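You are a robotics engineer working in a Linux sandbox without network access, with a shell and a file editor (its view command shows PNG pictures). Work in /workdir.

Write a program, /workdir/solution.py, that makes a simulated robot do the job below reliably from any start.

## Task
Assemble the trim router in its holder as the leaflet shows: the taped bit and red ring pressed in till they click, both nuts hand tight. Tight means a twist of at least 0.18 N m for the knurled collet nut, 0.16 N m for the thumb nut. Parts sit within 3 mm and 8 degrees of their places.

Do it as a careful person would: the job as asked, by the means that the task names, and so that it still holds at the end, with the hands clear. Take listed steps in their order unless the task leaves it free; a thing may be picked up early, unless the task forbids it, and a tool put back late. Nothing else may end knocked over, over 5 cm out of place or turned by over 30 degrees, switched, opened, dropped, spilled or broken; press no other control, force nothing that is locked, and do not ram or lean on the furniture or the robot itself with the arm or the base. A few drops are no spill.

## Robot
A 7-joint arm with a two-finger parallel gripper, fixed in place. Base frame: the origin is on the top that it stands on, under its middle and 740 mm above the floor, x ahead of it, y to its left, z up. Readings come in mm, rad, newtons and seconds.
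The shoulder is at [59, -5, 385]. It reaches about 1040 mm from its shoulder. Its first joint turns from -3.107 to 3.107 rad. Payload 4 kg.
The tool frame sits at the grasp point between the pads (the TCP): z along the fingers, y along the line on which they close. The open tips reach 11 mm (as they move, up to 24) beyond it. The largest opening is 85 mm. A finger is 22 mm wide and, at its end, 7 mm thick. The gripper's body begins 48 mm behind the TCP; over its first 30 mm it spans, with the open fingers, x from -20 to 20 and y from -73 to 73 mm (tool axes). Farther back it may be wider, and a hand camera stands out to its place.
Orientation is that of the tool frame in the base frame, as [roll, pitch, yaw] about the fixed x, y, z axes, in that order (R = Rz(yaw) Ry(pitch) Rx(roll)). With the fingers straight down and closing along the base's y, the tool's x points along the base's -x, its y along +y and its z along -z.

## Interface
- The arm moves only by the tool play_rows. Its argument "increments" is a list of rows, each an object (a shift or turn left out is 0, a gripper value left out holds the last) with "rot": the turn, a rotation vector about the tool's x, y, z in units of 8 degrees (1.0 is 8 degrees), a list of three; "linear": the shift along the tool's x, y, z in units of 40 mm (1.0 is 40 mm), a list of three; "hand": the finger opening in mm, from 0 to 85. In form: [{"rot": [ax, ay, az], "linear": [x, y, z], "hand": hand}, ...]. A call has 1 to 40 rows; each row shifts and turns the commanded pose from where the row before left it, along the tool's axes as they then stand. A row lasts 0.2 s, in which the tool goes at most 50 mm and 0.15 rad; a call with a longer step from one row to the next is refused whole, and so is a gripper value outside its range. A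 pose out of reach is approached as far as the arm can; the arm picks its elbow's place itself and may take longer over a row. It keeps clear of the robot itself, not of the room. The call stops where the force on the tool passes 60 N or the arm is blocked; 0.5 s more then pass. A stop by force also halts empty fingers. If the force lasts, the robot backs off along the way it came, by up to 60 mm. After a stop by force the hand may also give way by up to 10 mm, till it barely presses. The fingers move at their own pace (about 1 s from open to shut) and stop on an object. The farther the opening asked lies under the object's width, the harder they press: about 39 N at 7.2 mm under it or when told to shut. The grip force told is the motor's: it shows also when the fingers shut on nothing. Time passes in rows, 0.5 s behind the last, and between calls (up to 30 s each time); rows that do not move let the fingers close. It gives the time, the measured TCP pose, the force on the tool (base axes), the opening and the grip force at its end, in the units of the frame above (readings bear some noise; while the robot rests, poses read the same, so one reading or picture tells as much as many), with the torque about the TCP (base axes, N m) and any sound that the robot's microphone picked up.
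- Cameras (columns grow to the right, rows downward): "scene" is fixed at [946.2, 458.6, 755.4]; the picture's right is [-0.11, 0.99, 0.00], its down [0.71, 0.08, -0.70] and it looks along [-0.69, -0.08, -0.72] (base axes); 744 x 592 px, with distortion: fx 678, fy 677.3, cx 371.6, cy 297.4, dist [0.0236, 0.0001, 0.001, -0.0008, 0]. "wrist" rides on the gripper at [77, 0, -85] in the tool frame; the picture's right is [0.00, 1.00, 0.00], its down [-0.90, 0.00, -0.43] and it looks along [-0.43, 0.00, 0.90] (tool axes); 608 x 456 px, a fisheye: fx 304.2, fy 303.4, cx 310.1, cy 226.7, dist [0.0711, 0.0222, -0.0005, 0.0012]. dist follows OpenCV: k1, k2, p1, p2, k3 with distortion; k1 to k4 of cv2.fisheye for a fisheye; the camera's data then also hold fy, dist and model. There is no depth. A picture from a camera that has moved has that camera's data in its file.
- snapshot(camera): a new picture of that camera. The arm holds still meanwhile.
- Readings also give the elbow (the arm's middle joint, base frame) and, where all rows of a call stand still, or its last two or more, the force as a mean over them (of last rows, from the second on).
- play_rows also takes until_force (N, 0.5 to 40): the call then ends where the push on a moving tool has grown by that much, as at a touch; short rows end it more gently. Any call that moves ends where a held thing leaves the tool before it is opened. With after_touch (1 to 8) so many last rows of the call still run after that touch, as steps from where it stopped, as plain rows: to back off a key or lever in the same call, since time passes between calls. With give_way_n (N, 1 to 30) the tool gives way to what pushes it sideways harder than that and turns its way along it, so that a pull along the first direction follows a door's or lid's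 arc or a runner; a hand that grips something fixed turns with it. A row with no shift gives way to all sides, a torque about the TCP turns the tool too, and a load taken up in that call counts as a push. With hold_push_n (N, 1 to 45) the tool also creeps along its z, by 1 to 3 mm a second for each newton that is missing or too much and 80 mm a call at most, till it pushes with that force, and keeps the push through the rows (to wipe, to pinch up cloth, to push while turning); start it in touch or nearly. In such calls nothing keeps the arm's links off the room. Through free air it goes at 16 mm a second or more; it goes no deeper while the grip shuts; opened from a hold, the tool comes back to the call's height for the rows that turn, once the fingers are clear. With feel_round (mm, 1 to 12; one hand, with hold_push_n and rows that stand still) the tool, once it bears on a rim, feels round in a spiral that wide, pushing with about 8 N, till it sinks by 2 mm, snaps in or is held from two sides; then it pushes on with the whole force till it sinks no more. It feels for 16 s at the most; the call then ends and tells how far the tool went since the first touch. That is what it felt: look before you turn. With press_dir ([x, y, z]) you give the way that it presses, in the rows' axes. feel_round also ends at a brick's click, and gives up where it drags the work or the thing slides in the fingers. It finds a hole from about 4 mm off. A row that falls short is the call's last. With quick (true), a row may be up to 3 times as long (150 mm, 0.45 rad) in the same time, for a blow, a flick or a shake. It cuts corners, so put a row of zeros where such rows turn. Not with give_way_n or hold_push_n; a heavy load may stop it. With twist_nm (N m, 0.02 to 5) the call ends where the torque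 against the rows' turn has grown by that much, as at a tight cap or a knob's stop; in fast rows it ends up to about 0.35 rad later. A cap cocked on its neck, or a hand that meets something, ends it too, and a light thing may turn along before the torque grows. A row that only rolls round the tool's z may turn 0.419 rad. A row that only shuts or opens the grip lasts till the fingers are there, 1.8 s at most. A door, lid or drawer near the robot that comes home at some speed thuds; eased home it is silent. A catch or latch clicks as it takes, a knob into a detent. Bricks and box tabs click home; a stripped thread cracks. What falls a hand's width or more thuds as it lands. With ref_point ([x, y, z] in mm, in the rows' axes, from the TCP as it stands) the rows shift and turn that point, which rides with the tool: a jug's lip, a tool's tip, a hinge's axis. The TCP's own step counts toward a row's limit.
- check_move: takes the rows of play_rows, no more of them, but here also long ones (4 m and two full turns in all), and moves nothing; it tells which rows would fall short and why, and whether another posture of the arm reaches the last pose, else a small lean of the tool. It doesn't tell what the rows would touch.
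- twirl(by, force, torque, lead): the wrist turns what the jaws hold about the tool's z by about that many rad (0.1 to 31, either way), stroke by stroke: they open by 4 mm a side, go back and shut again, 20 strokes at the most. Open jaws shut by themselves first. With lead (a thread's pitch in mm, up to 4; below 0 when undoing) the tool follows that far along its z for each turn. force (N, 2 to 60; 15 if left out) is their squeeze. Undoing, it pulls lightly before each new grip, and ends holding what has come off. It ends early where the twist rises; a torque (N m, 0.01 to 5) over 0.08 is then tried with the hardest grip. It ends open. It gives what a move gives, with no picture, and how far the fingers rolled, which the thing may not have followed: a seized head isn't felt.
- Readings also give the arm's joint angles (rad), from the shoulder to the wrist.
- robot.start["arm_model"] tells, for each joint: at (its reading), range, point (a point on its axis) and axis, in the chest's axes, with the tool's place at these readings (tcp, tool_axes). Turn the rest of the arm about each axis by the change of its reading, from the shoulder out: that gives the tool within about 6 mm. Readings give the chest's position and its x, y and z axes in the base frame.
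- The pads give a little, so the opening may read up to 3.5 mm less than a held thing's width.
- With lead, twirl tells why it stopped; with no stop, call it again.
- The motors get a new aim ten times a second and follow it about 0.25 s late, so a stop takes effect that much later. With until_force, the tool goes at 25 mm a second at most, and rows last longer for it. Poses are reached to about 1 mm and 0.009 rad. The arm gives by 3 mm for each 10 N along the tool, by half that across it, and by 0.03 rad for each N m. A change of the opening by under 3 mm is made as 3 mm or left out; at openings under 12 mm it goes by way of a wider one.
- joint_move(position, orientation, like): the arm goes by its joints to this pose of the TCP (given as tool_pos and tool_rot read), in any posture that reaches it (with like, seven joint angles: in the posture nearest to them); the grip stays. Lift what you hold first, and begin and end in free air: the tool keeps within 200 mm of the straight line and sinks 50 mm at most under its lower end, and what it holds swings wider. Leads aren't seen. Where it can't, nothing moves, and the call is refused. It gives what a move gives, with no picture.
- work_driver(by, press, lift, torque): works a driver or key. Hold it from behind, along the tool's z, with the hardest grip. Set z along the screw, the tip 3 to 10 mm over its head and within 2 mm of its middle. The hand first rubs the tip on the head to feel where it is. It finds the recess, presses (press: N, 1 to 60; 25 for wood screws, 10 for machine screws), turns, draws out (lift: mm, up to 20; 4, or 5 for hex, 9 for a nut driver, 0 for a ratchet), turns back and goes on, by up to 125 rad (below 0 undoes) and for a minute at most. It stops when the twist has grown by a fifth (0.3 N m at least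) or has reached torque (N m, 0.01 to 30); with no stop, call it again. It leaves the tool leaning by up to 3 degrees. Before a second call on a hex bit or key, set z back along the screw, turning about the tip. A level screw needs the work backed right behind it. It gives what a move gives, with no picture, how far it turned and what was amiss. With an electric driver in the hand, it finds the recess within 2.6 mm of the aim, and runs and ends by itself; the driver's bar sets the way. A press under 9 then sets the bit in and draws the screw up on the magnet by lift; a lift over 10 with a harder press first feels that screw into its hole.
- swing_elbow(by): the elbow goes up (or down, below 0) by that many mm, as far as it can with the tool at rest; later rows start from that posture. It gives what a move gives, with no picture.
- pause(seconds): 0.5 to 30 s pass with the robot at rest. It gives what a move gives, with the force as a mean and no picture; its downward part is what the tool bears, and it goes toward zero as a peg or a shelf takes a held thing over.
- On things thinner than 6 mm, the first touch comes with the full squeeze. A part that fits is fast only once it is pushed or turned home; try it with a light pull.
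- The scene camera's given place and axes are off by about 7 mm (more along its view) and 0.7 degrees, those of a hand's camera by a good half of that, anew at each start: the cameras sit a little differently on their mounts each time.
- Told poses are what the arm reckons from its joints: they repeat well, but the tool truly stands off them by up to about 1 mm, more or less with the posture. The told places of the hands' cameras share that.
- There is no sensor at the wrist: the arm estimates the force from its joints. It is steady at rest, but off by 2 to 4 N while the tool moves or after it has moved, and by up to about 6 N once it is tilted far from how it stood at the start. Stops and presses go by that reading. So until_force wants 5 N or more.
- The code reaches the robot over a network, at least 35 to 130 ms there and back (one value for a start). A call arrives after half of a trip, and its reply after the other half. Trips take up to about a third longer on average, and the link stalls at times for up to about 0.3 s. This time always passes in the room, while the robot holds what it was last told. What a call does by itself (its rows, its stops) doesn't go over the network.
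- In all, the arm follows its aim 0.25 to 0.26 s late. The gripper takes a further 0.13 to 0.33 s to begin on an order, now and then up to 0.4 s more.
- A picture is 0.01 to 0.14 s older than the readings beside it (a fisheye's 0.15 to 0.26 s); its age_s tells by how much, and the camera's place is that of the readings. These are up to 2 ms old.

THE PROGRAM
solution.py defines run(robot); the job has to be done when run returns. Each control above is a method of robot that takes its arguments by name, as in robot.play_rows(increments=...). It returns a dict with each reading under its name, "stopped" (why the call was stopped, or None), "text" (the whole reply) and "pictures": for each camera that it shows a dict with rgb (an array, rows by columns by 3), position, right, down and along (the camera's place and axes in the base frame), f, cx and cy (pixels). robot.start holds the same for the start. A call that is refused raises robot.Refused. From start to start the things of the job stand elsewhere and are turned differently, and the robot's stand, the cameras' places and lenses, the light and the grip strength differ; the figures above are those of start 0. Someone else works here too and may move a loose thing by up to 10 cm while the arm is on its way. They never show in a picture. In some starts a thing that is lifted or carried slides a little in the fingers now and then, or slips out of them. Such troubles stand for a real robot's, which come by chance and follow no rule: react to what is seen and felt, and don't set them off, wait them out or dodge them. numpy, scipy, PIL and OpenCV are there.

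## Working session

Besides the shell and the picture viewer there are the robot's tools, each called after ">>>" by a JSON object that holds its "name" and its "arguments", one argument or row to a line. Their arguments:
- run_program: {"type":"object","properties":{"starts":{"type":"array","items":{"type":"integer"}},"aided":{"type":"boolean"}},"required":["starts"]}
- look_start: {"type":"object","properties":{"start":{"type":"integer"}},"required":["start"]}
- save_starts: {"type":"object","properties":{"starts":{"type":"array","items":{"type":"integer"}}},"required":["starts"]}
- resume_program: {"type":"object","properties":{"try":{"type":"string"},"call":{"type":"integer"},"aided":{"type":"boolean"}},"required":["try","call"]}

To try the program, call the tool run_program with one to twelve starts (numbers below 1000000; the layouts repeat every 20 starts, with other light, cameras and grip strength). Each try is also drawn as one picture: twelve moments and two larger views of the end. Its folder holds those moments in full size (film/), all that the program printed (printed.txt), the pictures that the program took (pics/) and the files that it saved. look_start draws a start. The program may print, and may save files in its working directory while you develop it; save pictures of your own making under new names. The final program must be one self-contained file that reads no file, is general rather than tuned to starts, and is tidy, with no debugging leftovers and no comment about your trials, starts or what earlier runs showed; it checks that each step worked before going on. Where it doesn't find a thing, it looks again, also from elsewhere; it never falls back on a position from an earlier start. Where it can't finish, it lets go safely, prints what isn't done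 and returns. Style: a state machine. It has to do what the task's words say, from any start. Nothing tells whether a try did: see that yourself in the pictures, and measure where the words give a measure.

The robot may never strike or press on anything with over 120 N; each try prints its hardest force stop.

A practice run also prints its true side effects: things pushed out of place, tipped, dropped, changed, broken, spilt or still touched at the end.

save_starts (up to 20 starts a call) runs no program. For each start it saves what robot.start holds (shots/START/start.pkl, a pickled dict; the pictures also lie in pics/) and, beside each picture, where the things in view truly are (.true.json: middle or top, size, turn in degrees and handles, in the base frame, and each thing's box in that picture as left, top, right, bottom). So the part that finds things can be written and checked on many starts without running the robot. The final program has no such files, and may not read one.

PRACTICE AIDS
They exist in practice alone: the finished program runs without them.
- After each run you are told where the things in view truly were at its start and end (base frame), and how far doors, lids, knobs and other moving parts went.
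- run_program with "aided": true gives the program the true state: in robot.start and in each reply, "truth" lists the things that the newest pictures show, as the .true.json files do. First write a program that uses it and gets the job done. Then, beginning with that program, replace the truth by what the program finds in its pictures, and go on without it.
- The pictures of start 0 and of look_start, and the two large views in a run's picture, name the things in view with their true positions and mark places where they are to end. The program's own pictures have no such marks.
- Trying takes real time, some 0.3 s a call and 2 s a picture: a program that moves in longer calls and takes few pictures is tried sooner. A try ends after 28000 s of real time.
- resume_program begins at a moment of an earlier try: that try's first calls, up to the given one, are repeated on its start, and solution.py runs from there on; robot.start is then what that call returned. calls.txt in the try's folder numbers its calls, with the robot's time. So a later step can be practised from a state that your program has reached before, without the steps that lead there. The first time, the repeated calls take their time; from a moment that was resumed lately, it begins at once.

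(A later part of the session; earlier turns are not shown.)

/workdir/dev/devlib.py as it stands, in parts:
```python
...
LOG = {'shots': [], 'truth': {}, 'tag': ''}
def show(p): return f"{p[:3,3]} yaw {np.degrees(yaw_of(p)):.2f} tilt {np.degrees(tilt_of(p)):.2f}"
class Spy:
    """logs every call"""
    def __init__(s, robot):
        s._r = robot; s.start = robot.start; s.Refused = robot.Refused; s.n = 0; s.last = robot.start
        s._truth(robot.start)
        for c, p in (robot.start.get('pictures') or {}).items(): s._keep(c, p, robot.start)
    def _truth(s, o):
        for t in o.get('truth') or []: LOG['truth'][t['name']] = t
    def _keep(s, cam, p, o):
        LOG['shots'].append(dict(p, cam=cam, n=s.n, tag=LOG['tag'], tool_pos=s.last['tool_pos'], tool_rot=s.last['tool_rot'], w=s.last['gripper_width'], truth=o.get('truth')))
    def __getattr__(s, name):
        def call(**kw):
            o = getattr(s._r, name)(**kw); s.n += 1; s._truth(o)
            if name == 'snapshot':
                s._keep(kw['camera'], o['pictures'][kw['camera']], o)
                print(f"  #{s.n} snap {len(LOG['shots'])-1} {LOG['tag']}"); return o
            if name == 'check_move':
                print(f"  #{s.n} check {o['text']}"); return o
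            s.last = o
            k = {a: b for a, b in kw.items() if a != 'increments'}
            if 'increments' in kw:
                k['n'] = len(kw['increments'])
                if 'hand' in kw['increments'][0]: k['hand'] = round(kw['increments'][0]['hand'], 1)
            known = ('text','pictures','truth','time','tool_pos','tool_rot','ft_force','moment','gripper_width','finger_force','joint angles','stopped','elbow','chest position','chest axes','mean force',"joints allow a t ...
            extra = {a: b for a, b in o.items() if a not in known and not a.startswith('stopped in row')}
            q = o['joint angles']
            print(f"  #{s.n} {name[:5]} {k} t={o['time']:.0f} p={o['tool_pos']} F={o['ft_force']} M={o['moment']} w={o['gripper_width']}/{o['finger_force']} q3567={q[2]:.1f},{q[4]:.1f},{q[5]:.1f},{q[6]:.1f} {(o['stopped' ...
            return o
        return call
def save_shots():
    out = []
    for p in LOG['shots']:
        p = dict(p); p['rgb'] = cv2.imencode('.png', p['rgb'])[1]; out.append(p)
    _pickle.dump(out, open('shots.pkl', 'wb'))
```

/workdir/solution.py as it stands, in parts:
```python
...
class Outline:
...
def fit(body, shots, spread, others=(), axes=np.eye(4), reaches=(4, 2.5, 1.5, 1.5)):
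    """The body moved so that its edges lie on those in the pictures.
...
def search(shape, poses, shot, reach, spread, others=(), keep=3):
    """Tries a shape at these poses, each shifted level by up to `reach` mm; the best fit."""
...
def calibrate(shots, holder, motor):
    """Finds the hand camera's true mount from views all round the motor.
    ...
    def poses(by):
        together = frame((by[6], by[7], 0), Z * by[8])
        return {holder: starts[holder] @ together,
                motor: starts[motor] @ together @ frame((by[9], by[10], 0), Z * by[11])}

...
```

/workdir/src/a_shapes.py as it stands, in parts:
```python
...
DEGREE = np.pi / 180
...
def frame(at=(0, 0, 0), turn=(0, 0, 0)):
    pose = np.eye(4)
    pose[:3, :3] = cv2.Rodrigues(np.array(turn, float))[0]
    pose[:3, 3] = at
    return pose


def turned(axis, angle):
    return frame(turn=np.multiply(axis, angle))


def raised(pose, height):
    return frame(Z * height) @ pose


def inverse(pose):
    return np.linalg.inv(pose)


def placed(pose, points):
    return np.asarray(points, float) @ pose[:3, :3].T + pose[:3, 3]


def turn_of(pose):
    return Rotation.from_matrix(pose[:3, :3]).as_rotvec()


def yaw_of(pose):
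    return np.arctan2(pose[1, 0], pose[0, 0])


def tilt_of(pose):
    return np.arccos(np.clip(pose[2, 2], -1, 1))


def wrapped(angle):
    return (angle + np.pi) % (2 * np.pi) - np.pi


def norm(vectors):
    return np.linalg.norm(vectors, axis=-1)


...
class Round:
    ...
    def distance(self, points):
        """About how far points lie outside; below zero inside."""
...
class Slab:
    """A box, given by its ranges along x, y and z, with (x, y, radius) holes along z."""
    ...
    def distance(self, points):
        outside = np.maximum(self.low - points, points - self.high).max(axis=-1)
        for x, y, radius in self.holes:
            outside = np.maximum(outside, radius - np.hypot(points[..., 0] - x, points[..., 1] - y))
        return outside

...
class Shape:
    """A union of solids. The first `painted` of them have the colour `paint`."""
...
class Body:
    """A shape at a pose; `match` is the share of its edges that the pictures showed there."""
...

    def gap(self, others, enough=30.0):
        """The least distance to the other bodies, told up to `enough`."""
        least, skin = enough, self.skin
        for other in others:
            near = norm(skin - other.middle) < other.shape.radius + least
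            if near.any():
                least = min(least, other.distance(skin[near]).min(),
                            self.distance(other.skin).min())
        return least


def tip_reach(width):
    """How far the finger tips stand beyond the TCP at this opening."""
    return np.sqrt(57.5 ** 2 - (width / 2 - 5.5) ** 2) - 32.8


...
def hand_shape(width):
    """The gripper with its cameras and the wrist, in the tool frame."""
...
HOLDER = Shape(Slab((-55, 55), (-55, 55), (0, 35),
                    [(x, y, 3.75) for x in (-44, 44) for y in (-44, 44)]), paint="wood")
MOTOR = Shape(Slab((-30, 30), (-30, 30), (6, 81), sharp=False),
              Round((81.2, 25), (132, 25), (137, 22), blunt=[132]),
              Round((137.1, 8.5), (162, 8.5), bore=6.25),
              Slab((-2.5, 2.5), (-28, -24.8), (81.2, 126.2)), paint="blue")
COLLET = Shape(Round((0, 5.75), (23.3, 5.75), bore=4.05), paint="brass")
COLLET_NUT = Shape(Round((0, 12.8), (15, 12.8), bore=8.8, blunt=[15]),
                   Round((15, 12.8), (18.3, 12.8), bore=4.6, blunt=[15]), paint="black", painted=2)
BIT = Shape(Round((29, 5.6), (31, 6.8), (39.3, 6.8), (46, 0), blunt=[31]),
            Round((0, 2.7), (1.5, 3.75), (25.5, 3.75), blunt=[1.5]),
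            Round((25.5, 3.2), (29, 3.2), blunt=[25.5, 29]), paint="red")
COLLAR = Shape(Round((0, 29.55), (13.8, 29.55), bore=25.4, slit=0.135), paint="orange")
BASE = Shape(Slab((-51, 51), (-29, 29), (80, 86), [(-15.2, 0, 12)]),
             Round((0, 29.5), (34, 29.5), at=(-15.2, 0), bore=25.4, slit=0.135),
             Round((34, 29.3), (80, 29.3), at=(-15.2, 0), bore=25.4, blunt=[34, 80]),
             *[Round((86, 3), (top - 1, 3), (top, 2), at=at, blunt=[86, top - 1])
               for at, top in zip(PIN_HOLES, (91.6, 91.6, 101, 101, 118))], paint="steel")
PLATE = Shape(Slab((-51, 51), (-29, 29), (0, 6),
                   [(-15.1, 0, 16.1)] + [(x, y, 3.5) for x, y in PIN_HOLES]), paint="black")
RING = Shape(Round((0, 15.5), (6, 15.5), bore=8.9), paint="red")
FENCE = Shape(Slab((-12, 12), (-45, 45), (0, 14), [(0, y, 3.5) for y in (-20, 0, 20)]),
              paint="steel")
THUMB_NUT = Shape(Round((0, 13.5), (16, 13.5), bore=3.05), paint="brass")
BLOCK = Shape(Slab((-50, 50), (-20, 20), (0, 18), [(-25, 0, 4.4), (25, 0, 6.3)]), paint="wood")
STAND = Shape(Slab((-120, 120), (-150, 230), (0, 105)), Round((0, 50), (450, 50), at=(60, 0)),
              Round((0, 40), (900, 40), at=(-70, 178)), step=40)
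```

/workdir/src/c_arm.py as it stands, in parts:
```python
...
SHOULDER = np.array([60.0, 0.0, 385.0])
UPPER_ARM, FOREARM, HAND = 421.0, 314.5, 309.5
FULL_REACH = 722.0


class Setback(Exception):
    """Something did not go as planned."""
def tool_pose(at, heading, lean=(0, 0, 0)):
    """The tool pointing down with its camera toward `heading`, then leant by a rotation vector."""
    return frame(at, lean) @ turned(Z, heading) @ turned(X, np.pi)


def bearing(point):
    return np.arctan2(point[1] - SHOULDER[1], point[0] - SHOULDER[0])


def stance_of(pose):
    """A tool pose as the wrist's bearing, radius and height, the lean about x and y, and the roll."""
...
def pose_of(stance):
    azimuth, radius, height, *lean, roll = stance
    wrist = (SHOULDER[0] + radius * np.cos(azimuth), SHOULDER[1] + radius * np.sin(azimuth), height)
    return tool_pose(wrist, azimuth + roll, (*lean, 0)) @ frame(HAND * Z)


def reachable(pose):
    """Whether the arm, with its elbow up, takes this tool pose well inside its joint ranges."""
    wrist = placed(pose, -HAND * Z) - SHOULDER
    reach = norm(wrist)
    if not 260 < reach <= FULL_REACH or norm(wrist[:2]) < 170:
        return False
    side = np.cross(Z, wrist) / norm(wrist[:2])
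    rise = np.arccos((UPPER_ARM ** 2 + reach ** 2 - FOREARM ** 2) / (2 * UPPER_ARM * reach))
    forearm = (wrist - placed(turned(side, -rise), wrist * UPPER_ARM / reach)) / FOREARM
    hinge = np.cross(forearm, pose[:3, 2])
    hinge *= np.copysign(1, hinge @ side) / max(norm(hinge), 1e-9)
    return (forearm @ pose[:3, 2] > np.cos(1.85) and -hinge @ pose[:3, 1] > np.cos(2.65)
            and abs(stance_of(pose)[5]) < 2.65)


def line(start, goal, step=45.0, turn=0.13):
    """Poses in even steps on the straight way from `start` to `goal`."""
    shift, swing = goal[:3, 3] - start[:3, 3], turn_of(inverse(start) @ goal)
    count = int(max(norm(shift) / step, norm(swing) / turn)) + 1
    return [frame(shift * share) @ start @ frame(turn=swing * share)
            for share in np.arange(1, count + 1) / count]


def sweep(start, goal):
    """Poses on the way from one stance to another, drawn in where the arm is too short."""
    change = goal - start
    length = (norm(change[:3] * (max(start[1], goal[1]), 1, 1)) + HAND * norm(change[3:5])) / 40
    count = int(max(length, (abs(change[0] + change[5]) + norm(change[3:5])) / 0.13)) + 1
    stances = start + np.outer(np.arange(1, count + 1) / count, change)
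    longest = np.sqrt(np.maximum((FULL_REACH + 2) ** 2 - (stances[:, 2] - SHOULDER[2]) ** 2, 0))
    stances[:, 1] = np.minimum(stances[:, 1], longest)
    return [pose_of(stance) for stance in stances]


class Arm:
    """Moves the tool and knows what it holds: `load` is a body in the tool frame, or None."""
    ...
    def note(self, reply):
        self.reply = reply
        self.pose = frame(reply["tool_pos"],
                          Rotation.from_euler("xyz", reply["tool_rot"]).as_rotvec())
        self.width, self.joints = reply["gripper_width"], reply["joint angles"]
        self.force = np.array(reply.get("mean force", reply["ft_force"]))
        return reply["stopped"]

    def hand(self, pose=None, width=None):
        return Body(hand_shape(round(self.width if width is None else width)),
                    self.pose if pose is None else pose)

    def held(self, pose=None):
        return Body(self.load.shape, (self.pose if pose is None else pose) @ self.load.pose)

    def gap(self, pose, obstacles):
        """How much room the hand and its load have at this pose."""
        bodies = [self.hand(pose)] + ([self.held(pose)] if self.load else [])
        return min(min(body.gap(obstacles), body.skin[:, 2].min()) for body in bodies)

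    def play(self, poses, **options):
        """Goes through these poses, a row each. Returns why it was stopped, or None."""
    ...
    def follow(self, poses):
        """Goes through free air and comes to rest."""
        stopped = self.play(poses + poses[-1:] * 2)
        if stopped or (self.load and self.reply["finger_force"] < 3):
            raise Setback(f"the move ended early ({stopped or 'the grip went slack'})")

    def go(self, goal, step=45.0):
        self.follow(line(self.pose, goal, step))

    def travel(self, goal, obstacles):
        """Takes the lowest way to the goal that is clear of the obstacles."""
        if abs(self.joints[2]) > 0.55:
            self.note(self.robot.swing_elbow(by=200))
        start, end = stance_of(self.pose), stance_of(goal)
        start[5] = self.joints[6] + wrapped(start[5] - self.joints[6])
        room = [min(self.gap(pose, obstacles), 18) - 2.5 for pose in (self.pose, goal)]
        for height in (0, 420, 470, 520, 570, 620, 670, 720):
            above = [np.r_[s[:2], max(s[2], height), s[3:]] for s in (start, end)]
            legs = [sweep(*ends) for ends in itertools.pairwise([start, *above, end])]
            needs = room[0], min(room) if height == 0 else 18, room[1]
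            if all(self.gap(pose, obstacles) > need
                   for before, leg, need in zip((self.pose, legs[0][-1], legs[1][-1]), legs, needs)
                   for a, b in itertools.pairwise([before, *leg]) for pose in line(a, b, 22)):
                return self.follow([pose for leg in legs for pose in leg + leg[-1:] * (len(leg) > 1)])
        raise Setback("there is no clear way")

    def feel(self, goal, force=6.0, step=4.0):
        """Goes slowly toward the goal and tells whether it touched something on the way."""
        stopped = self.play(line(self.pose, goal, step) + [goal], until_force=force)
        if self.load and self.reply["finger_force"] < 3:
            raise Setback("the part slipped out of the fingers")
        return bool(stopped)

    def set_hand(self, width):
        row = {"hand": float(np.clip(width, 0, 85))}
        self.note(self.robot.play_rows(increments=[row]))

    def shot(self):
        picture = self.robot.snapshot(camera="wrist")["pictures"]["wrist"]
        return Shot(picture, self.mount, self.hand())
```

View /workdir/pics/tmp.png

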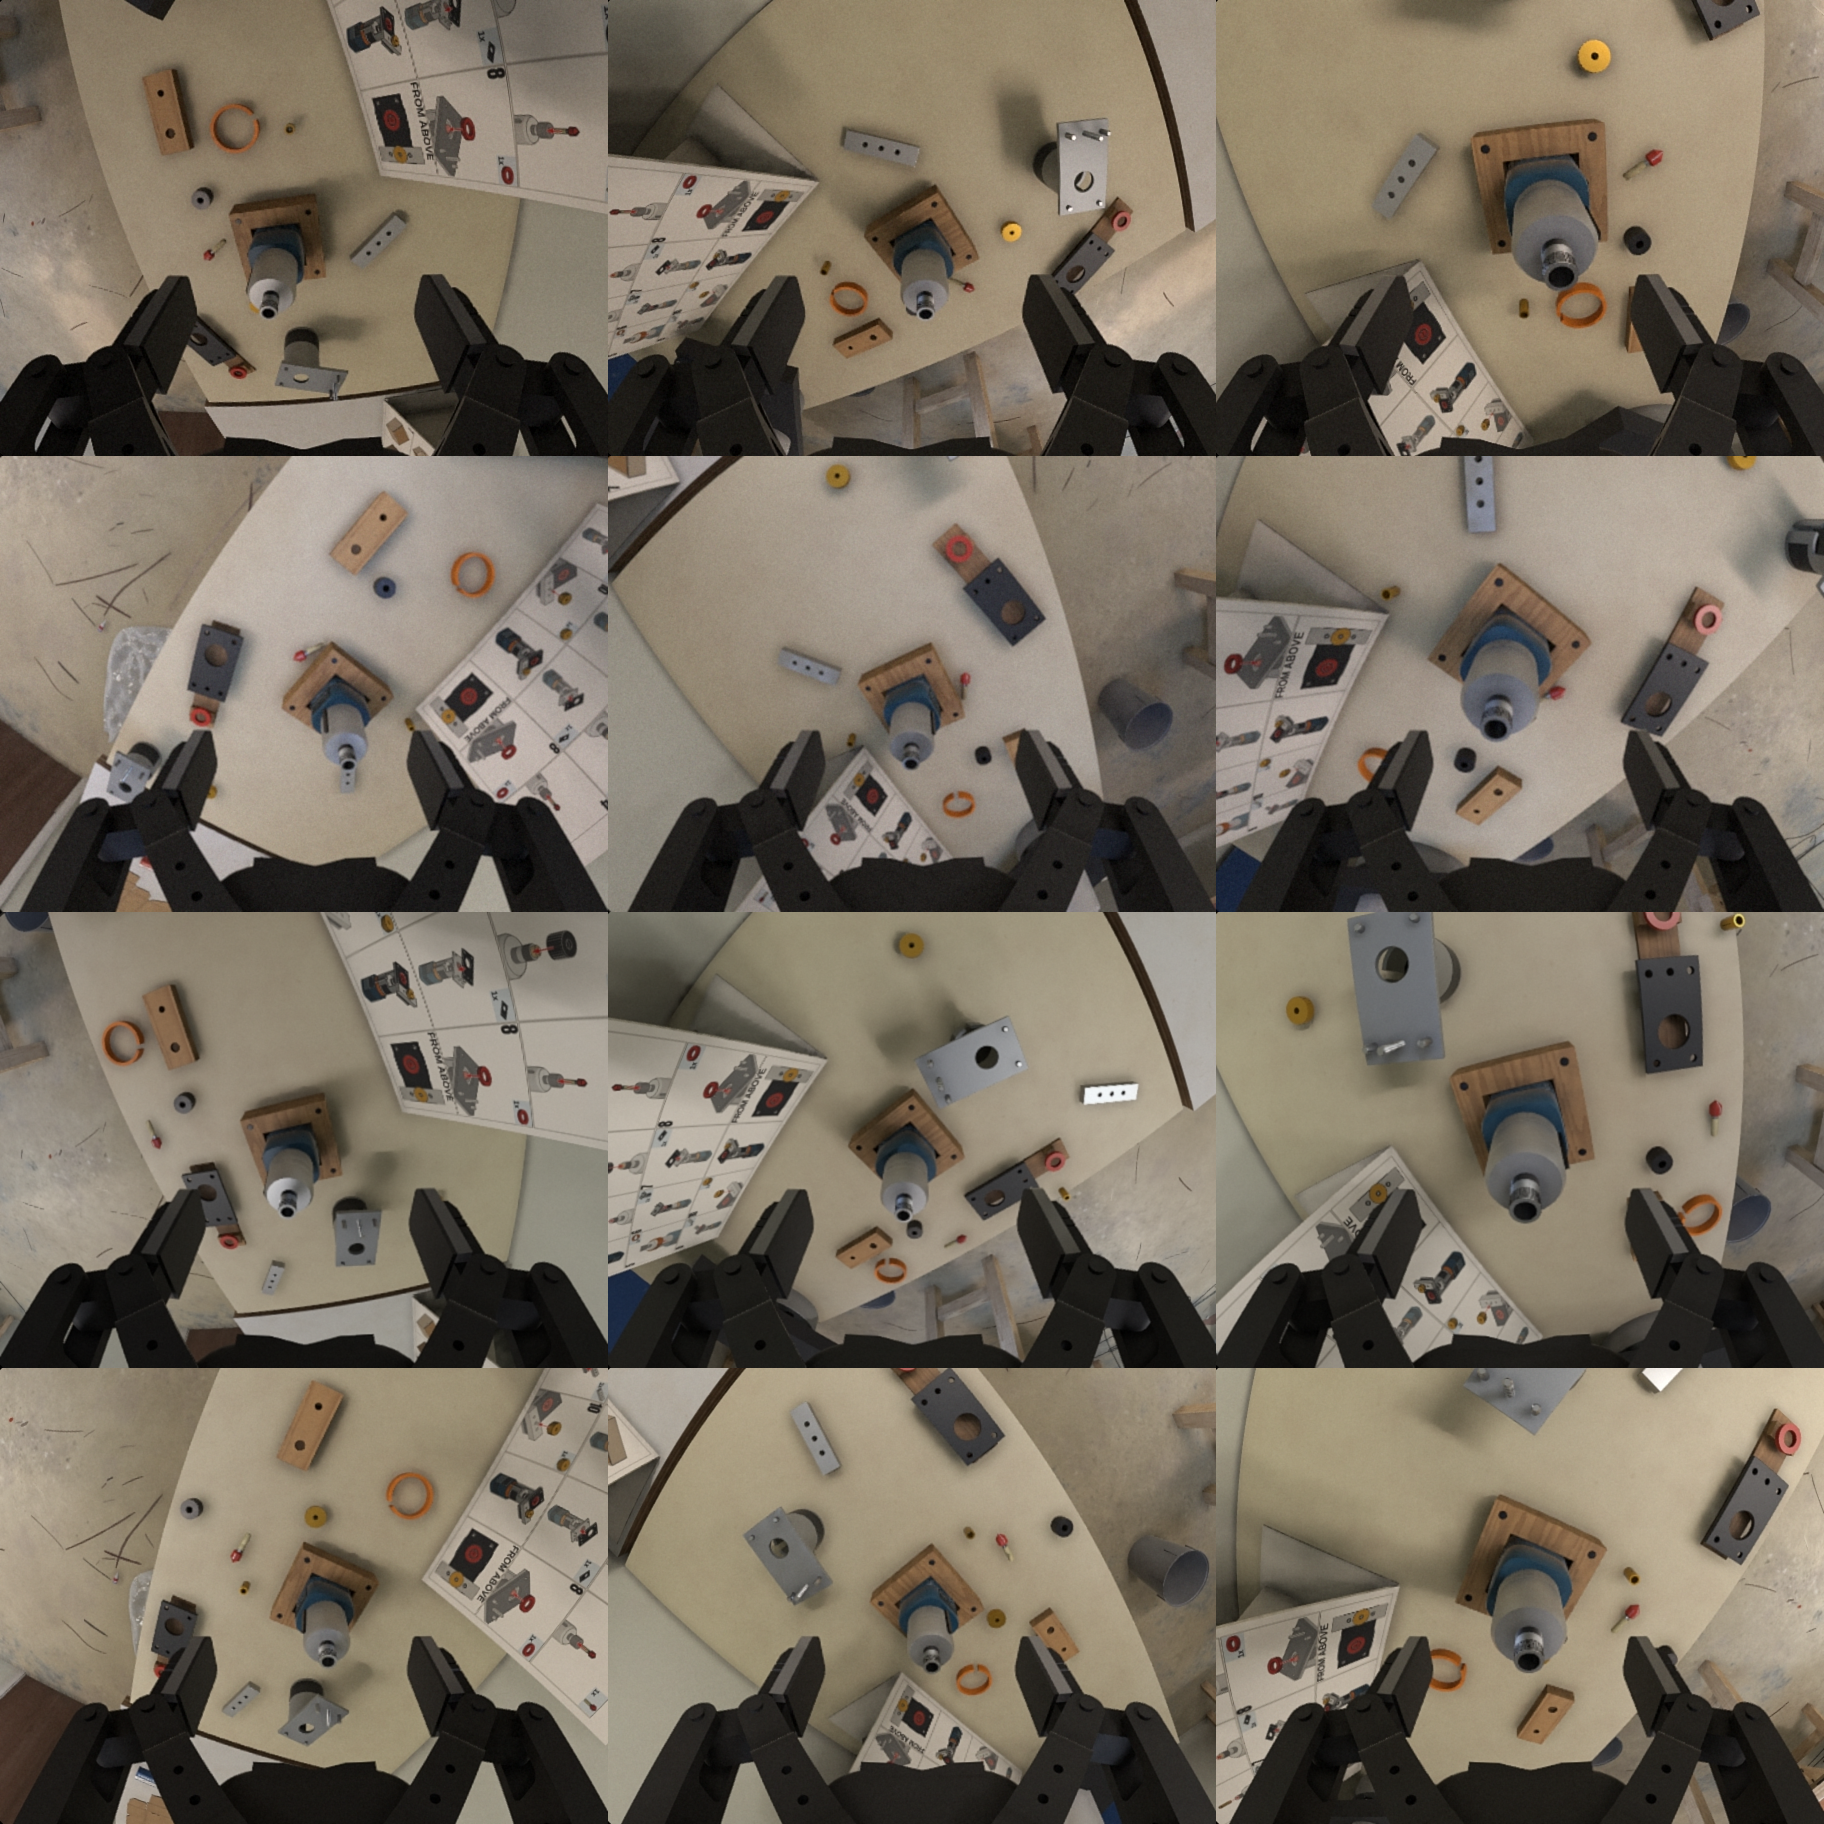

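```bash
cd /workdir; python - <<'E'
p='src/c_arm.py'; s=open(p).read()
old=s[s.index("    def travel("):s.index("    def feel(")]
new='''    def travel(self, goal, obstacles):
        """Takes the lowest way to the goal that is clear of the obstacles."""
        start, end = stance_of(self.pose), stance_of(goal)
        start[5] = self.joints[6] + wrapped(start[5] - self.joints[6])
        if abs(placed(turned(Z, -start[0]), self.reply["elbow"] - SHOULDER)[1]) > 140:
            self.note(self.robot.swing_elbow(by=200))
        room = [min(self.gap(pose, obstacles), 18) - 2.5 for pose in (self.pose, goal)]
        floor = HEADROOM if norm((goal - self.pose)[:2, 3]) > 130 else 0
        for height in (0, *range(400, 760, 30)):
            above = [np.r_[s[:2], max(s[2], height), s[3:]] for s in (start, end)]
            up, over, down = (sweep(*ends) for ends in itertools.pairwise([start, *above, end]))
            if (self.clear([up[-1], *over], obstacles, 18 if height else min(room), floor)
                    and self.clear([self.pose, *up], obstacles, room[0])
                    and self.clear([over[-1], *down], obstacles, room[1])):
                return self.follow(up + over + down)
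        raise Setback("there is no clear way")

'''
s=s.replace(old,new)
s=s.replace('''    def gap(self, pose, obstacles):
        """How much room the hand and its load have at this pose."""
        bodies = [self.hand(pose)] + ([self.held(pose)] if self.load else [])
        return min(min(body.gap(obstacles), body.skin[:, 2].min()) for body in bodies)
''','''    def gap(self, pose, obstacles, floor=0):
        """How much room the hand and its load have at this pose."""
        bodies = [self.hand(pose)] + ([self.held(pose)] if self.load else [])
        return min(body.gap(obstacles, floor) for body in bodies)

    def clear(self, poses, obstacles, room, floor=0):
        return all(self.gap(pose, obstacles, floor) > room
                   for ends in itertools.pairwise(poses) for pose in line(*ends, 22))
''')
s=s.replace("FULL_REACH = 722.0\n","FULL_REACH = 722.0\nHEADROOM = 118.0\n")
s=s.replace("np.cos(2.65)","np.cos(2.8)").replace("< 2.65)","< 2.8)")
s=s.replace("    return [pose_of(stance) for stance in stances]\n","    return [pose_of(stance) for stance in [*stances, stances[-1]]]\n")
s=s.replace("self.play(poses + poses[-1:] * 2)","self.play(poses + poses[-1:])")
open(p,'w').write(s)
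p='src/a_shapes.py'; s=open(p).read()
s=s.replace('''    def gap(self, others, enough=30.0):
        """The least distance to the other bodies, told up to `enough`."""
        least, skin = enough, self.skin
''','''    def gap(self, others, floor=0.0):
        """The least distance to the other bodies and to a floor, told up to 30 mm."""
        skin = self.skin
        least = min(30.0, skin[:, 2].min() - floor)
''')
s+='''REST = Shape(Slab((-85, 85), (-20, 20), (0, 16)), paint="wood")
LEAFLET = Shape(*[Slab((-212, 212), (-98 + 0.51 * z, 98), (z, z + 15)) for z in range(0, 265, 15)],
                step=40)
WALL = Shape(Slab((-900, 500), (0, 100), (0, 900)), step=200)
'''
open(p,'w').write(s)
p='dev/devlib.py'; s=open(p).read()
s=s.replace("class Spy:","_LOGF = open('log.txt', 'w')\ndef log(*a): print(*a, file=_LOGF); _LOGF.flush()\nclass Spy:").replace('print(f"  #','log(f"  #')
open(p,'w').write(s)
E
cat > src/d_parts.py <<'E'


# ------------------------------------------------------------------------ parts

@dataclass(eq=False)
class Part:
    """A part to be fitted.

    It belongs at `seat` in the frame of its `mate` and first meets it `entry` mm higher.
    The pads take it across `width` at `pinch`, and their tips go `bite` mm lower.
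    `sides` is the number of turns in which it fits, 0 for a round part.
    """
    name: str
    shape: Shape
    mate: str
    seat: tuple
    entry: float
    width: float
    pinch: tuple
    bite: float
    sides: int = 0
    grips: tuple = tuple(np.arange(24) * np.pi / 12)
    clicks: bool = False
    twist: float = 0.0


LENGTHWISE, CROSSWISE = (0, np.pi), (np.pi / 2, -np.pi / 2)
STEPS = (
    Part("collet", COLLET, "motor", (0, 0, 142.5), 19.5, 11.5, (0, 0, 19), 4.5),
    Part("collet nut", COLLET_NUT, "motor", (0, 0, 151), 15, 25.6, (0, 0, 10), 7.5, twist=0.18),
    Part("bit", BIT, "motor", (0, 0, 146), 23.5, 13.6, (0, 0, 35), 5.5, clicks=True),
    Part("collar", COLLAR, "motor", (0, 0, 81.2), 56, 59.1, (0, 0, 11), 3, 1),
    Part("base", BASE, "motor", (15.2, 0, 95), 42, 58, (-8, 0, 83), 6, 1, LENGTHWISE),
    Part("sole plate", PLATE, "base", (0, 0, 86), 32, 58, (0, 0, 3), 2, 1, LENGTHWISE),
    Part("ring", RING, "sole plate", (-15.1, 0, 0), 6, 31, (0, 0, 4.5), 1.5, clicks=True),
    Part("fence", FENCE, "base", (38, 0, 92), 26, 24, (0, 0, 7), 5, 2, CROSSWISE),
    Part("thumb nut", THUMB_NUT, "base", (38, 0, 106), 12, 27, (0, 0, 8), 5.5, twist=0.16),
)


@dataclass
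class Plan:
    """How a part is to be moved: the tool in the part's frame, and where the part goes."""
    grasp: np.ndarray
    opening: float
    goal: np.ndarray
    final: bool = True


def grasp_at(point, heading, lean, width, bite):
    """The tool leant about its closing axis, with its lowest corner `bite` mm under the point."""
    aside = np.clip(lean / (45 * DEGREE), -1, 1) * np.clip(11 - 0.7 * bite, 0, 7)
    beyond = (bite - (11 - abs(aside)) * abs(np.sin(lean))) / np.cos(lean)
    return tool_pose(point, heading) @ turned(Y, lean) @ frame((aside, 0, beyond - tip_reach(width)))


def upright(body):
    return tilt_of(body.pose) < 20 * DEGREE


def grasps(part, body, leans):
    """Tool poses that take the part as it stands or lies."""
    point = placed(body.pose, part.pinch)
    if upright(body):
        headings, bite = yaw_of(body.pose) + np.array(part.grips), part.bite
    else:
        headings = np.arctan2(body.pose[1, 2], body.pose[0, 2]) + np.array(LENGTHWISE)
        bite = min(point[2] - 1.2, 7)
    return [grasp_at(point, heading, lean * DEGREE, part.width, bite)
            for lean in leans for heading in headings]


def seats(part, mate):
    """The poses in which the part is assembled."""
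    count = part.sides or 24
    return [mate.pose @ frame(part.seat, Z * 2 * np.pi * i / count) for i in range(count)]


def room_for(tool, width, obstacles, rise):
    """The hand's room on the way down to a tool pose; below zero if it can't get there."""
    if not (reachable(tool) and reachable(raised(tool, rise))):
        return -1.0
    hands = [Body(hand_shape(round(width)), raised(tool, height))
             for height in np.linspace(0, rise, 4)]
    if hands[0].skin[:, 2].min() < 0.3:
        return -1.0
    return min(hand.gap(obstacles, floor=-30) for hand in hands)
E
cat > dev/e5.py <<'E'
NAMES = {'collet': 'brass collet', 'collet nut': 'knurled collet nut', 'bit': 'taped groove bit', 'collar': 'depth collar', 'base': 'trimmer base', 'sole plate': 'sole plate', 'ring': 'insert ring', 'fence': 'edge fence', 'thumb nut': 'thumb nut', 'motor': 'trimmer motor', 'block': 'shank block', 'rest': 'ribbed rest', 'leaflet': 'leaflet'}
def tr(name):
    t = LOG['truth'].get(NAMES[name]); return t and f"T[{t['centre']} yaw {t['yaw']} tilt {t['tilt']} z {t['foot_top_z']}]"
def truth_body(name, shape):
    t = LOG['truth'][NAMES[name]]; z = 16 if name in ('sole plate', 'ring') else 0
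    return Body(shape, frame((*t['centre'][:2], z), Z * np.radians(t['yaw'])))
def lying(shape, at, heading):
    """bit"""
    return frame((at[0], at[1], 6.1), Z * heading) @ turned(Y, 84.3 * DEGREE) @ frame(-Z * 23)

class Job:
    def __init__(s, robot):
        s.robot = robot; s.arm = Arm(robot); s.b = {'stand': Body(STAND, np.eye(4))}
    def others(s, *names): return [b for n, b in s.b.items() if n not in names]
    def survey(s):
        arm = s.arm
        pose = truth_body('motor', MOTOR).pose; c = pose[:3, 3]; az = bearing(c)
        s.b['motor'] = Body(MOTOR, pose); s.b['holder'] = Body(HOLDER, pose)
        side = np.sign(arm.joints[6]); shots = []
        LOG['tag'] = 'ring'
        for roll in side * np.radians([140, 85, 30, -30, -85, -140]):
            h = az + roll
            at = c + 110 * np.array([np.cos(h), np.sin(h), 0]) + 300 * Z
            arm.travel(tool_pose(at, bearing(at) + roll), s.others()); shots.append(arm.shot())
        LOG['tag'] = 'close'
        for roll, off, z in ((-100, -76, 215), (-30, 25, 205), (40, -76, 215), (110, 25, 205)):
            h = az + side * np.radians(roll)
            arm.travel(tool_pose(c + off * np.array([np.cos(h), np.sin(h), 0]) + z * Z, h), s.others()); shots.append(arm.shot())
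        arm.mount = calibrate(shots, s.b['holder'], s.b['motor'])
        log('mount', arm.mount[:3, 3], np.degrees(turn_of(arm.mount)), show(s.b['motor'].pose))
        for n, sh in [('block', BLOCK), ('rest', REST), ('leaflet', LEAFLET)] + [(p.name, p.shape) for p in STEPS]:
            s.b[n] = truth_body(n, sh)
        s.b['wall'] = Body(WALL, pose @ frame(Y * 360))
        at = s.b['bit'].pose[:3, 3]
        s.b['bit'] = max((search(BIT, [lying(BIT, at, a) for a in np.arange(24) * np.pi / 12], sh, 4, (3, 3, 0, 0, 0, .3)) for sh in shots), key=lambda b: b.match)
        log('bit', show(s.b['bit'].pose), s.b['bit'].match)
    def view(s, point, distance, offset, skip=(), facing=None):
        arm = s.arm; now = stance_of(arm.pose)[5]; best = []
        for lean in (0, 15, -15, 30, 42):
            for roll in np.radians(np.arange(-150, 151, 15)):
                az = bearing(point)
                pose = tool_pose(point, az + roll, np.array([np.sin(az), -np.cos(az), 0]) * lean * DEGREE) @ frame((offset, 0, -distance))
                if reachable(pose):
                    cost = abs(lean) / 8 + (abs(roll - now) + 0.3 * abs(roll) if facing is None else 2 * abs(wrapped(az + roll - facing)))
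                    best.append((cost, pose))
        best.sort(key=lambda e: e[0])
        for _, pose in best:
            eye = placed(pose, (76, 0, -85)); ray = point + np.linspace(0.1, 1, 40)[:, None] * (eye - point)
            if arm.gap(pose, s.others()) > 14 and all(b.distance(ray).min() > 4 for b in s.others(*skip)):
                arm.travel(pose, s.others()); return arm.shot()
        raise Setback('no view')
    def spread(s, part, body):
        return (4, 4, 0.5, 0, 0, 0.1 if part.sides or not upright(body) else 0)
    def plan(s, part):
        body = s.b[part.name]; out = []; opening = min(85, part.width + 14)
        leans = (0,) if upright(body) else (45, -38)
        for tool in grasps(part, body, leans):
            room = room_for(tool, opening, s.others(part.name, 'rest'), 60)
            if room < 2: continue
            grasp = inverse(body.pose) @ tool
            if part.name == 'bit' and grasp[2, 2] > 0: continue
            for goal in seats(part, s.b[part.mate]):
                end = goal @ grasp
                if reachable(end) and reachable(raised(end, part.entry + 40)):
                    a, b = stance_of(tool)[5], stance_of(end)[5]
                    cost = 0.5 * abs(a) + abs(b) + 0.3 * abs(a - b) - min(room, 15) / 4 + (0 if upright(body) else abs(stance_of(end)[1] - 480) / 100)
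                    if part.name == 'collar': cost += 3 * abs(grasp[0, 0])
                    out.append((cost, Plan(grasp, opening, goal)))
        out.sort(key=lambda e: e[0])
        for _, p in out:
            if room_for(raised(p.goal, 3) @ p.grasp, opening, [s.b[n] for n in ('leaflet', 'wall', 'stand', 'holder')], 60) > 10: return p
        raise Setback('no plan')
    def pick(s, part):
        arm = s.arm; n = part.name; body = s.b[n]; LOG['tag'] = n + ' find'
        arm.set_hand(85)
        first = s.view(placed(body.pose, part.pinch), 85 if n != 'base' else 100, -65, [n])
        body = s.b[n] = search(part.shape, [body.pose], first, 8, s.spread(part, body), s.others(n))
        log(n, 'view1', show(body.pose), body.match, tr(n))
        p = s.p = s.plan(part)
        rise = body.skin[:, 2].max() + 14 - Body(hand_shape(round(p.opening)), body.pose @ p.grasp).skin[:, 2].min()
        arm.travel(raised(body.pose @ p.grasp, rise + 8), s.others())
        LOG['tag'] = n + ' hover'; second = arm.shot()
        one = fit(body, [second], s.spread(part, body), s.others(n)); log(n, 'view2', show(one.pose), one.match)
        body = s.b[n] = fit(body, [first, second], s.spread(part, body), s.others(n)); log(n, 'both', show(body.pose), body.match)
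        tool = body.pose @ p.grasp
        arm.set_hand(p.opening)
        arm.go(raised(tool, rise - 9))
        if arm.feel(raised(tool, 3)) or arm.feel(tool): log('TOUCHED')
        log('at grasp err', (inverse(tool) @ arm.pose)[:3, 3], np.degrees(turn_of(inverse(tool) @ arm.pose)))
        arm.set_hand(max(part.width - 9, 0))
        local = inverse(arm.pose) @ body.pose
        local[1, 3] -= placed(local, part.pinch)[1]
        arm.load = Body(part.shape, local); del s.b[n]
        arm.go(raised(arm.pose, 35), 20)
        LOG['tag'] = n + ' lifted'; s.inhand(part)
    def inhand(s, part):
        arm = s.arm; shot = arm.shot(); held = arm.held()
        f = fit(held, [shot], (1.5, 0.5, 0.4, 0.01, 0.03, 0.03), [], arm.pose)
        d = inverse(arm.pose) @ f.pose @ inverse(held.pose) @ arm.pose
        log(part.name, 'inhand shift', placed(inverse(arm.pose), f.middle) - arm.load.middle, np.degrees(turn_of(d)), round(f.match, 2), 'pred', held.middle, tr(part.name))
        LOG['shots'][-1]['load'] = arm.load.pose.copy()
        return shot, f
    def tool_for(s, height): return raised(s.p.goal, height) @ inverse(s.arm.load.pose)
    def err(s):
        d = inverse(s.p.goal) @ s.arm.held().pose
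        return f"{s.arm.held().pose[:3,3] - s.p.goal[:3,3]} rot {np.degrees(turn_of(d))}"
    def carry(s, part):
        arm = s.arm; n = part.name
        top = max(b.skin[:, 2].max() for k, b in s.b.items() if k == 'motor' or k in s.done)
        arm.travel(s.tool_for(max(top - s.p.goal[2, 3] + 20, 0)), s.others())
        arm.go(s.tool_for(part.entry + 7))
        LOG['tag'] = n + ' over'; shot, f = s.inhand(part)
        mate = s.b[part.mate]; m = fit(mate, [shot], (1, 1, 0, 0, 0, 0.01), s.others(part.mate) + [arm.held()])
        log('mate shift', m.middle - mate.middle, np.degrees(wrapped(yaw_of(m.pose) - yaw_of(mate.pose))), m.match)
    def seat(s, part, lowest=-2):
        arm = s.arm
        arm.go(s.tool_for(part.entry + 4.5)); log(s.err())
        arm.go(s.tool_for(part.entry + 2)); log(s.err())
        arm.feel(s.tool_for(lowest), step=2); log('after feel', s.err())
    def release(s, part):
        arm = s.arm
        s.b[part.name] = Body(part.shape, s.p.goal); arm.load = None; s.done.append(part.name)
        arm.set_hand(s.p.opening)
    def inspect(s, part):
        arm = s.arm; n = part.name; LOG['tag'] = n + ' inspect'
        top = max(b.skin[:, 2].max() for k, b in s.b.items() if k == 'motor' or k in s.done)
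        arm.go(raised(arm.pose, max(0, top + 45 - arm.pose[2, 3]))); arm.set_hand(85)
        point = np.r_[s.b['motor'].pose[:2, 3], top]; skip = s.done + ['motor']
        shots = [s.view(point, 40, 35, skip, yaw_of(s.b['motor'].pose) - np.pi / 2), s.view(point, 50, -50, skip)]
        for k in ('motor', n):
            old = s.b[k]; sp = (1, 1, 0, 0, 0, 0.03) if k == 'motor' else (1, 1, 5, .02, .02, 0.03 if part.sides else 0)
            s.b[k] = fit(old, shots, sp, s.others(k))
            log('inspect', k, 'shift', s.b[k].pose[:3, 3] - old.pose[:3, 3], show(s.b[k].pose), round(s.b[k].match, 2), tr(k))
    def state(s):
        return {'mount': s.arm.mount.tolist(), 'done': list(s.done), 'b': {k: b.pose.tolist() for k, b in s.b.items()}, 'load': s.arm.load and s.arm.load.pose.tolist(), 'p': getattr(s, 'p', None) and [s.p.grasp.tolist(), s.p.opening, s.p.goal.tolist()]}
    def check(s, tag):
        import json; json.dump(s.state(), open(f'ck_{s.robot.n}.json', 'w')); log('CHECKPOINT', tag, s.robot.n)
    def restore(s, d):
        shapes = dict([('block', BLOCK), ('rest', REST), ('leaflet', LEAFLET), ('wall', WALL), ('stand', STAND), ('motor', MOTOR), ('holder', HOLDER)] + [(p.name, p.shape) for p in STEPS])
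        s.arm.mount = np.array(d['mount']); s.done = d['done']; s.b = {k: Body(shapes[k], np.array(p)) for k, p in d['b'].items()}
        if d['load']: s.arm.load = Body(STEPS[len(s.done)].shape, np.array(d['load']))
        if d['p']: s.p = Plan(np.array(d['p'][0]), d['p'][1], np.array(d['p'][2]))
def main(robot, body):
    import traceback
    j = Job(Spy(robot)); j.done = []
    try:
        if 'CK' in globals(): j.restore(CK); j.robot.n = CKN
        body(j)
    except Exception: log(traceback.format_exc()); print(traceback.format_exc()[-600:])
    finally: save_shots()
E
cat > dev/x1.py <<'E'
def body(j):
    j.survey(); j.check('survey')
    p = STEPS[0]; j.pick(p); j.carry(p); j.check('over'); j.seat(p, 2); j.release(p); j.inspect(p); j.check('collet')
    p = STEPS[1]; j.pick(p); j.carry(p); j.check('over'); j.seat(p); j.check('nut on')
    for i in range(3):
        o = j.robot.twirl(by=12, force=15, torque=0.28, lead=1.5); j.arm.note(o); log(o['text'])
        j.arm.shot(); log(tr(p.name))
        if o['stopped']: break
    j.release(p); j.inspect(p); j.check('nut')
def run(robot): main(robot, body)
E
cat > dev/mk.sh <<'E'
#!/bin/bash
# mk.sh files... [CK=run:n]
cd /workdir/dev; cat ../src/[a-y]_*.py devlib.py "$@" > ../solution.py
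if [ -n "$CK" ]; then echo "null=None; true=True; false=False; CKN=${CK#*:}; CK=$(cat ../runs/${CK%:*}/ck_${CK#*:}.json)" >> ../solution.py; fi
python -m py_compile ../solution.py
E
dev/mk.sh e5.py x1.py
```

```text
(no output)
```

>>> {"name": "run_program", "arguments": {
  "starts": [8],
  "aided": true
}}

```text
start 8: the program ran to its end; ended at 46 s after 23 calls; force stops 0; side effects: none; picture: runs/007_start8/film.png
truly, at the start (base frame, mm): brass collet middle [146.0, -233.0, 12.0], turned -139.0 degrees; depth collar middle [-104.0, -355.0, 7.0], turned 100.0 degrees; trimmer base middle [203.0, -516.0, 59.0], turned 42.0 degrees; sole plate middle [-24.0, -585.0, 19.0], turned -91.0 degrees; edge fence middle [89.0, -661.0, 7.0], turned -141.0 degrees; knurled collet nut middle [26.0, -264.0, 9.0], turned 70.0 degrees; taped groove bit middle [50.0, -480.0, 6.0], turned -84.0 degrees; insert ring middle [-26.0, -675.0, 19.0], turned -91.0 degrees; thumb nut middle [108.0, -548.0, 8.0], turned 123.0 degrees; trimmer motor middle [85.0, -370.0, 84.0], turned -90.0 degrees; ribbed rest middle [-24.0, -615.0, 8.0], turned -91.0 degrees; leaflet middle [294.0, -184.0, 133.0], turned -93.0 degrees; shank block middle [-25.0, -180.0, 9.0], turned -90.0 degrees
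truly, at the end (base frame, mm): brass collet middle [146.0, -233.0, 12.0], turned -139.0 degrees; depth collar middle [-104.0, -355.0, 7.0], turned 100.0 degrees; trimmer base middle [203.0, -516.0, 59.0], turned 42.0 degrees; sole plate middle [-24.0, -585.0, 19.0], turned -91.0 degrees; edge fence middle [89.0, -661.0, 7.0], turned -141.0 degrees; knurled collet nut middle [26.0, -264.0, 9.0], turned 70.0 degrees; taped groove bit middle [50.0, -480.0, 6.0], turned -84.0 degrees; insert ring middle [-26.0, -675.0, 19.0], turned -91.0 degrees; thumb nut middle [108.0, -548.0, 8.0], turned 123.0 degrees; leaflet middle [294.0, -184.0, 133.0], turned -93.0 degrees; trimmer motor middle [85.0, -370.0, 84.0], turned -90.0 degrees; shank block middle [-25.0, -180.0, 9.0], turned -90.0 degrees
Traceback (most recent call last):
  File "solution.py", line 962, in main
    body(j)
    ~~~~^^^
  File "solution.py", line 967, in body
    p = STEPS[0]; j.pick(p); j.carry(p); j.check('over'); j.seat(p, 2); j.release(p); j.inspect(p); j.check('collet')
                  ~~~~~~^^^
  File "solution.py", line 893, in pick
    p = s.p = s.plan(part)
              ~~~~~~^^^^^^
  File "solution.py", line 886, in plan
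    raise Setback('no plan')
<run_path>.Setback: no plan
```

```bash
cd /workdir/dev; tail -n 22 ../runs/007_start8/log.txt | cut -c1-220 | grep -v '^  File\|^    '; cat > q4.py <<'E'
exec(open('load.py').read())
d=json.load(open(glob.glob('../runs/007_start8/ck_*.json')[0]))
shapes = dict([('block', BLOCK), ('rest', REST), ('leaflet', LEAFLET), ('wall', WALL), ('stand', STAND), ('motor', MOTOR), ('holder', HOLDER)] + [(p.name, p.shape) for p in STEPS])
B={k:Body(shapes[k],np.array(p)) for k,p in d['b'].items()}
part=STEPS[0]
for t in grasps(part,B['collet'],(0,))[::2]:
    print(np.degrees(stance_of(t)[5]).round(),reachable(t),{k:round(room_for(t,26,[b],60)) for k,b in B.items() if room_for(t,26,[b],60)<25 and k!='collet'})
E
python q4.py
```

```text
  #20 snap 11 close
mount [-1.1   0.45  8.52] [ 0.02  0.28 -0.33] [  84.79 -370.15    0.  ] yaw -90.14 tilt 0.00
bit [  49.1  -503.97    3.82] yaw 90.62 tilt 84.30 0.698588988325263
CHECKPOINT survey 20
  #21 play_ {'n': 1, 'hand': 85.0} t=40 p=[60.9, -363.1, 204.9] F=[-1.3, 1.8, -0.4] M=[-0.03, -0.34, 0.07] w=85.1/0.1 q3567=0.4,-0.3,0.7,-1.6  
  #22 play_ {'n': 24} t=46 p=[148.8, -190.7, 117.9] F=[0.2, -1.3, 0.4] M=[0.2, -0.06, -0.01] w=85.1/0.0 q3567=-0.1,0.1,0.4,-0.5  
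  #23 snap 12 collet find
collet view1 [ 145.77 -233.82   -0.01] yaw -139.00 tilt 0.00 0.8204616416892349 T[[146.0, -233.0, 12.0] yaw -139.0 tilt 0 z [0.0, 23.0]]
Traceback (most recent call last):
<run_path>.Setback: no plan

-69.0 False {'stand': -1, 'motor': -1, 'holder': -1, 'block': -1, 'rest': -1, 'leaflet': -1, 'collet nut': -1, 'bit': -1, 'collar': -1, 'base': -1, 'sole plate': -1, 'ring': -1, 'fence': -1, 'thumb nut': -1, 'wall': -1}
-39.0 False {'stand': -1, 'motor': -1, 'holder': -1, 'block': -1, 'rest': -1, 'leaflet': -1, 'collet nut': -1, 'bit': -1, 'collar': -1, 'base': -1, 'sole plate': -1, 'ring': -1, 'fence': -1, 'thumb nut': -1, 'wall': -1}
-9.0 False {'stand': -1, 'motor': -1, 'holder': -1, 'block': -1, 'rest': -1, 'leaflet': -1, 'collet nut': -1, 'bit': -1, 'collar': -1, 'base': -1, 'sole plate': -1, 'ring': -1, 'fence': -1, 'thumb nut': -1, 'wall': -1}
21.0 False {'stand': -1, 'motor': -1, 'holder': -1, 'block': -1, 'rest': -1, 'leaflet': -1, 'collet nut': -1, 'bit': -1, 'collar': -1, 'base': -1, 'sole plate': -1, 'ring': -1, 'fence': -1, 'thumb nut': -1, 'wall': -1}
51.0 False {'stand': -1, 'motor': -1, 'holder': -1, 'block': -1, 'rest': -1, 'leaflet': -1, 'collet nut': -1, 'bit': -1, 'collar': -1, 'base': -1, 'sole plate': -1, 'ring': -1, 'fence': -1, 'thumb nut': -1, 'wall': -1}
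81.0 False {'stand': -1, 'motor': -1, 'holder': -1, 'block': -1, 'rest': -1, 'leaflet': -1, 'collet nut': -1, 'bit': -1, 'collar': -1, 'base': -1, 'sole plate': -1, 'ring': -1, 'fence': -1, 'thumb nut': -1, 'wall': -1}
111.0 False {'stand': -1, 'motor': -1, 'holder': -1, 'block': -1, 'rest': -1, 'leaflet': -1, 'collet nut': -1, 'bit': -1, 'collar': -1, 'base': -1, 'sole plate': -1, 'ring': -1, 'fence': -1, 'thumb nut': -1, 'wall': -1}
141.0 False {'stand': -1, 'motor': -1, 'holder': -1, 'block': -1, 'rest': -1, 'leaflet': -1, 'collet nut': -1, 'bit': -1, 'collar': -1, 'base': -1, 'sole plate': -1, 'ring': -1, 'fence': -1, 'thumb nut': -1, 'wall': -1}
171.0 False {'stand': -1, 'motor': -1, 'holder': -1, 'block': -1, 'rest': -1, 'leaflet': -1, 'collet nut': -1, 'bit': -1, 'collar': -1, 'base': -1, 'sole plate': -1, 'ring': -1, 'fence': -1, 'thumb nut': -1, 'wall': -1}
-159.0 False {'stand': -1, 'motor': -1, 'holder': -1, 'block': -1, 'rest': -1, 'leaflet': -1, 'collet nut': -1, 'bit': -1, 'collar': -1, 'base': -1, 'sole plate': -1, 'ring': -1, 'fence': -1, 'thumb nut': -1, 'wall': -1}
-129.0 False {'stand': -1, 'motor': -1, 'holder': -1, 'block': -1, 'rest': -1, 'leaflet': -1, 'collet nut': -1, 'bit': -1, 'collar': -1, 'base': -1, 'sole plate': -1, 'ring': -1, 'fence': -1, 'thumb nut': -1, 'wall': -1}
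-99.0 False {'stand': -1, 'motor': -1, 'holder': -1, 'block': -1, 'rest': -1, 'leaflet': -1, 'collet nut': -1, 'bit': -1, 'collar': -1, 'base': -1, 'sole plate': -1, 'ring': -1, 'fence': -1, 'thumb nut': -1, 'wall': -1}
```

```bash
cd /workdir; sed -i 's/if not 260 < reach/if not 249 < reach/' src/c_arm.py; sed -i "s/    j.survey(); j.check('survey')/    pass/" dev/x1.py; CK=007_start8:20 dev/mk.sh e5.py x1.py
```

```text
(no output)
```

>>> {"name": "resume_program", "arguments": {
  "try": "007_start8",
  "call": 20,
  "aided": true
}}

```text
start 8: the program ran to its end; ended at 207 s after 55 calls; force stops 0; side effects: none; picture: runs/008_start8/film.png
truly, at the start (base frame, mm): brass collet middle [146.0, -233.0, 12.0], turned -139.0 degrees; depth collar middle [-104.0, -355.0, 7.0], turned 100.0 degrees; trimmer base middle [203.0, -516.0, 59.0], turned 42.0 degrees; sole plate middle [-24.0, -585.0, 19.0], turned -91.0 degrees; edge fence middle [89.0, -661.0, 7.0], turned -141.0 degrees; knurled collet nut middle [26.0, -264.0, 9.0], turned 70.0 degrees; taped groove bit middle [50.0, -480.0, 6.0], turned -84.0 degrees; insert ring middle [-26.0, -675.0, 19.0], turned -91.0 degrees; thumb nut middle [108.0, -548.0, 8.0], turned 123.0 degrees; trimmer motor middle [85.0, -370.0, 84.0], turned -90.0 degrees; ribbed rest middle [-24.0, -615.0, 8.0], turned -91.0 degrees; leaflet middle [294.0, -184.0, 133.0], turned -93.0 degrees; shank block middle [-25.0, -180.0, 9.0], turned -90.0 degrees
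truly, at the end (base frame, mm): brass collet middle [85.0, -370.0, 156.0], turned -69.0 degrees; depth collar middle [-104.0, -355.0, 7.0], turned 100.0 degrees; trimmer base middle [203.0, -516.0, 59.0], turned 42.0 degrees; sole plate middle [-24.0, -585.0, 19.0], turned -91.0 degrees; edge fence middle [89.0, -661.0, 7.0], turned -141.0 degrees; knurled collet nut middle [85.0, -370.0, 161.0], turned 69.0 degrees; taped groove bit middle [50.0, -480.0, 6.0], turned -84.0 degrees; insert ring middle [-26.0, -675.0, 19.0], turned -91.0 degrees; thumb nut middle [108.0, -548.0, 8.0], turned 123.0 degrees; trimmer motor middle [85.0, -370.0, 84.0], turned -90.0 degrees; leaflet middle [294.0, -184.0, 133.0], turned -93.0 degrees; shank block middle [-25.0, -180.0, 9.0], turned -90.0 degrees; ribbed rest middle [-24.0, -615.0, 8.0], turned -91.0 degrees
```

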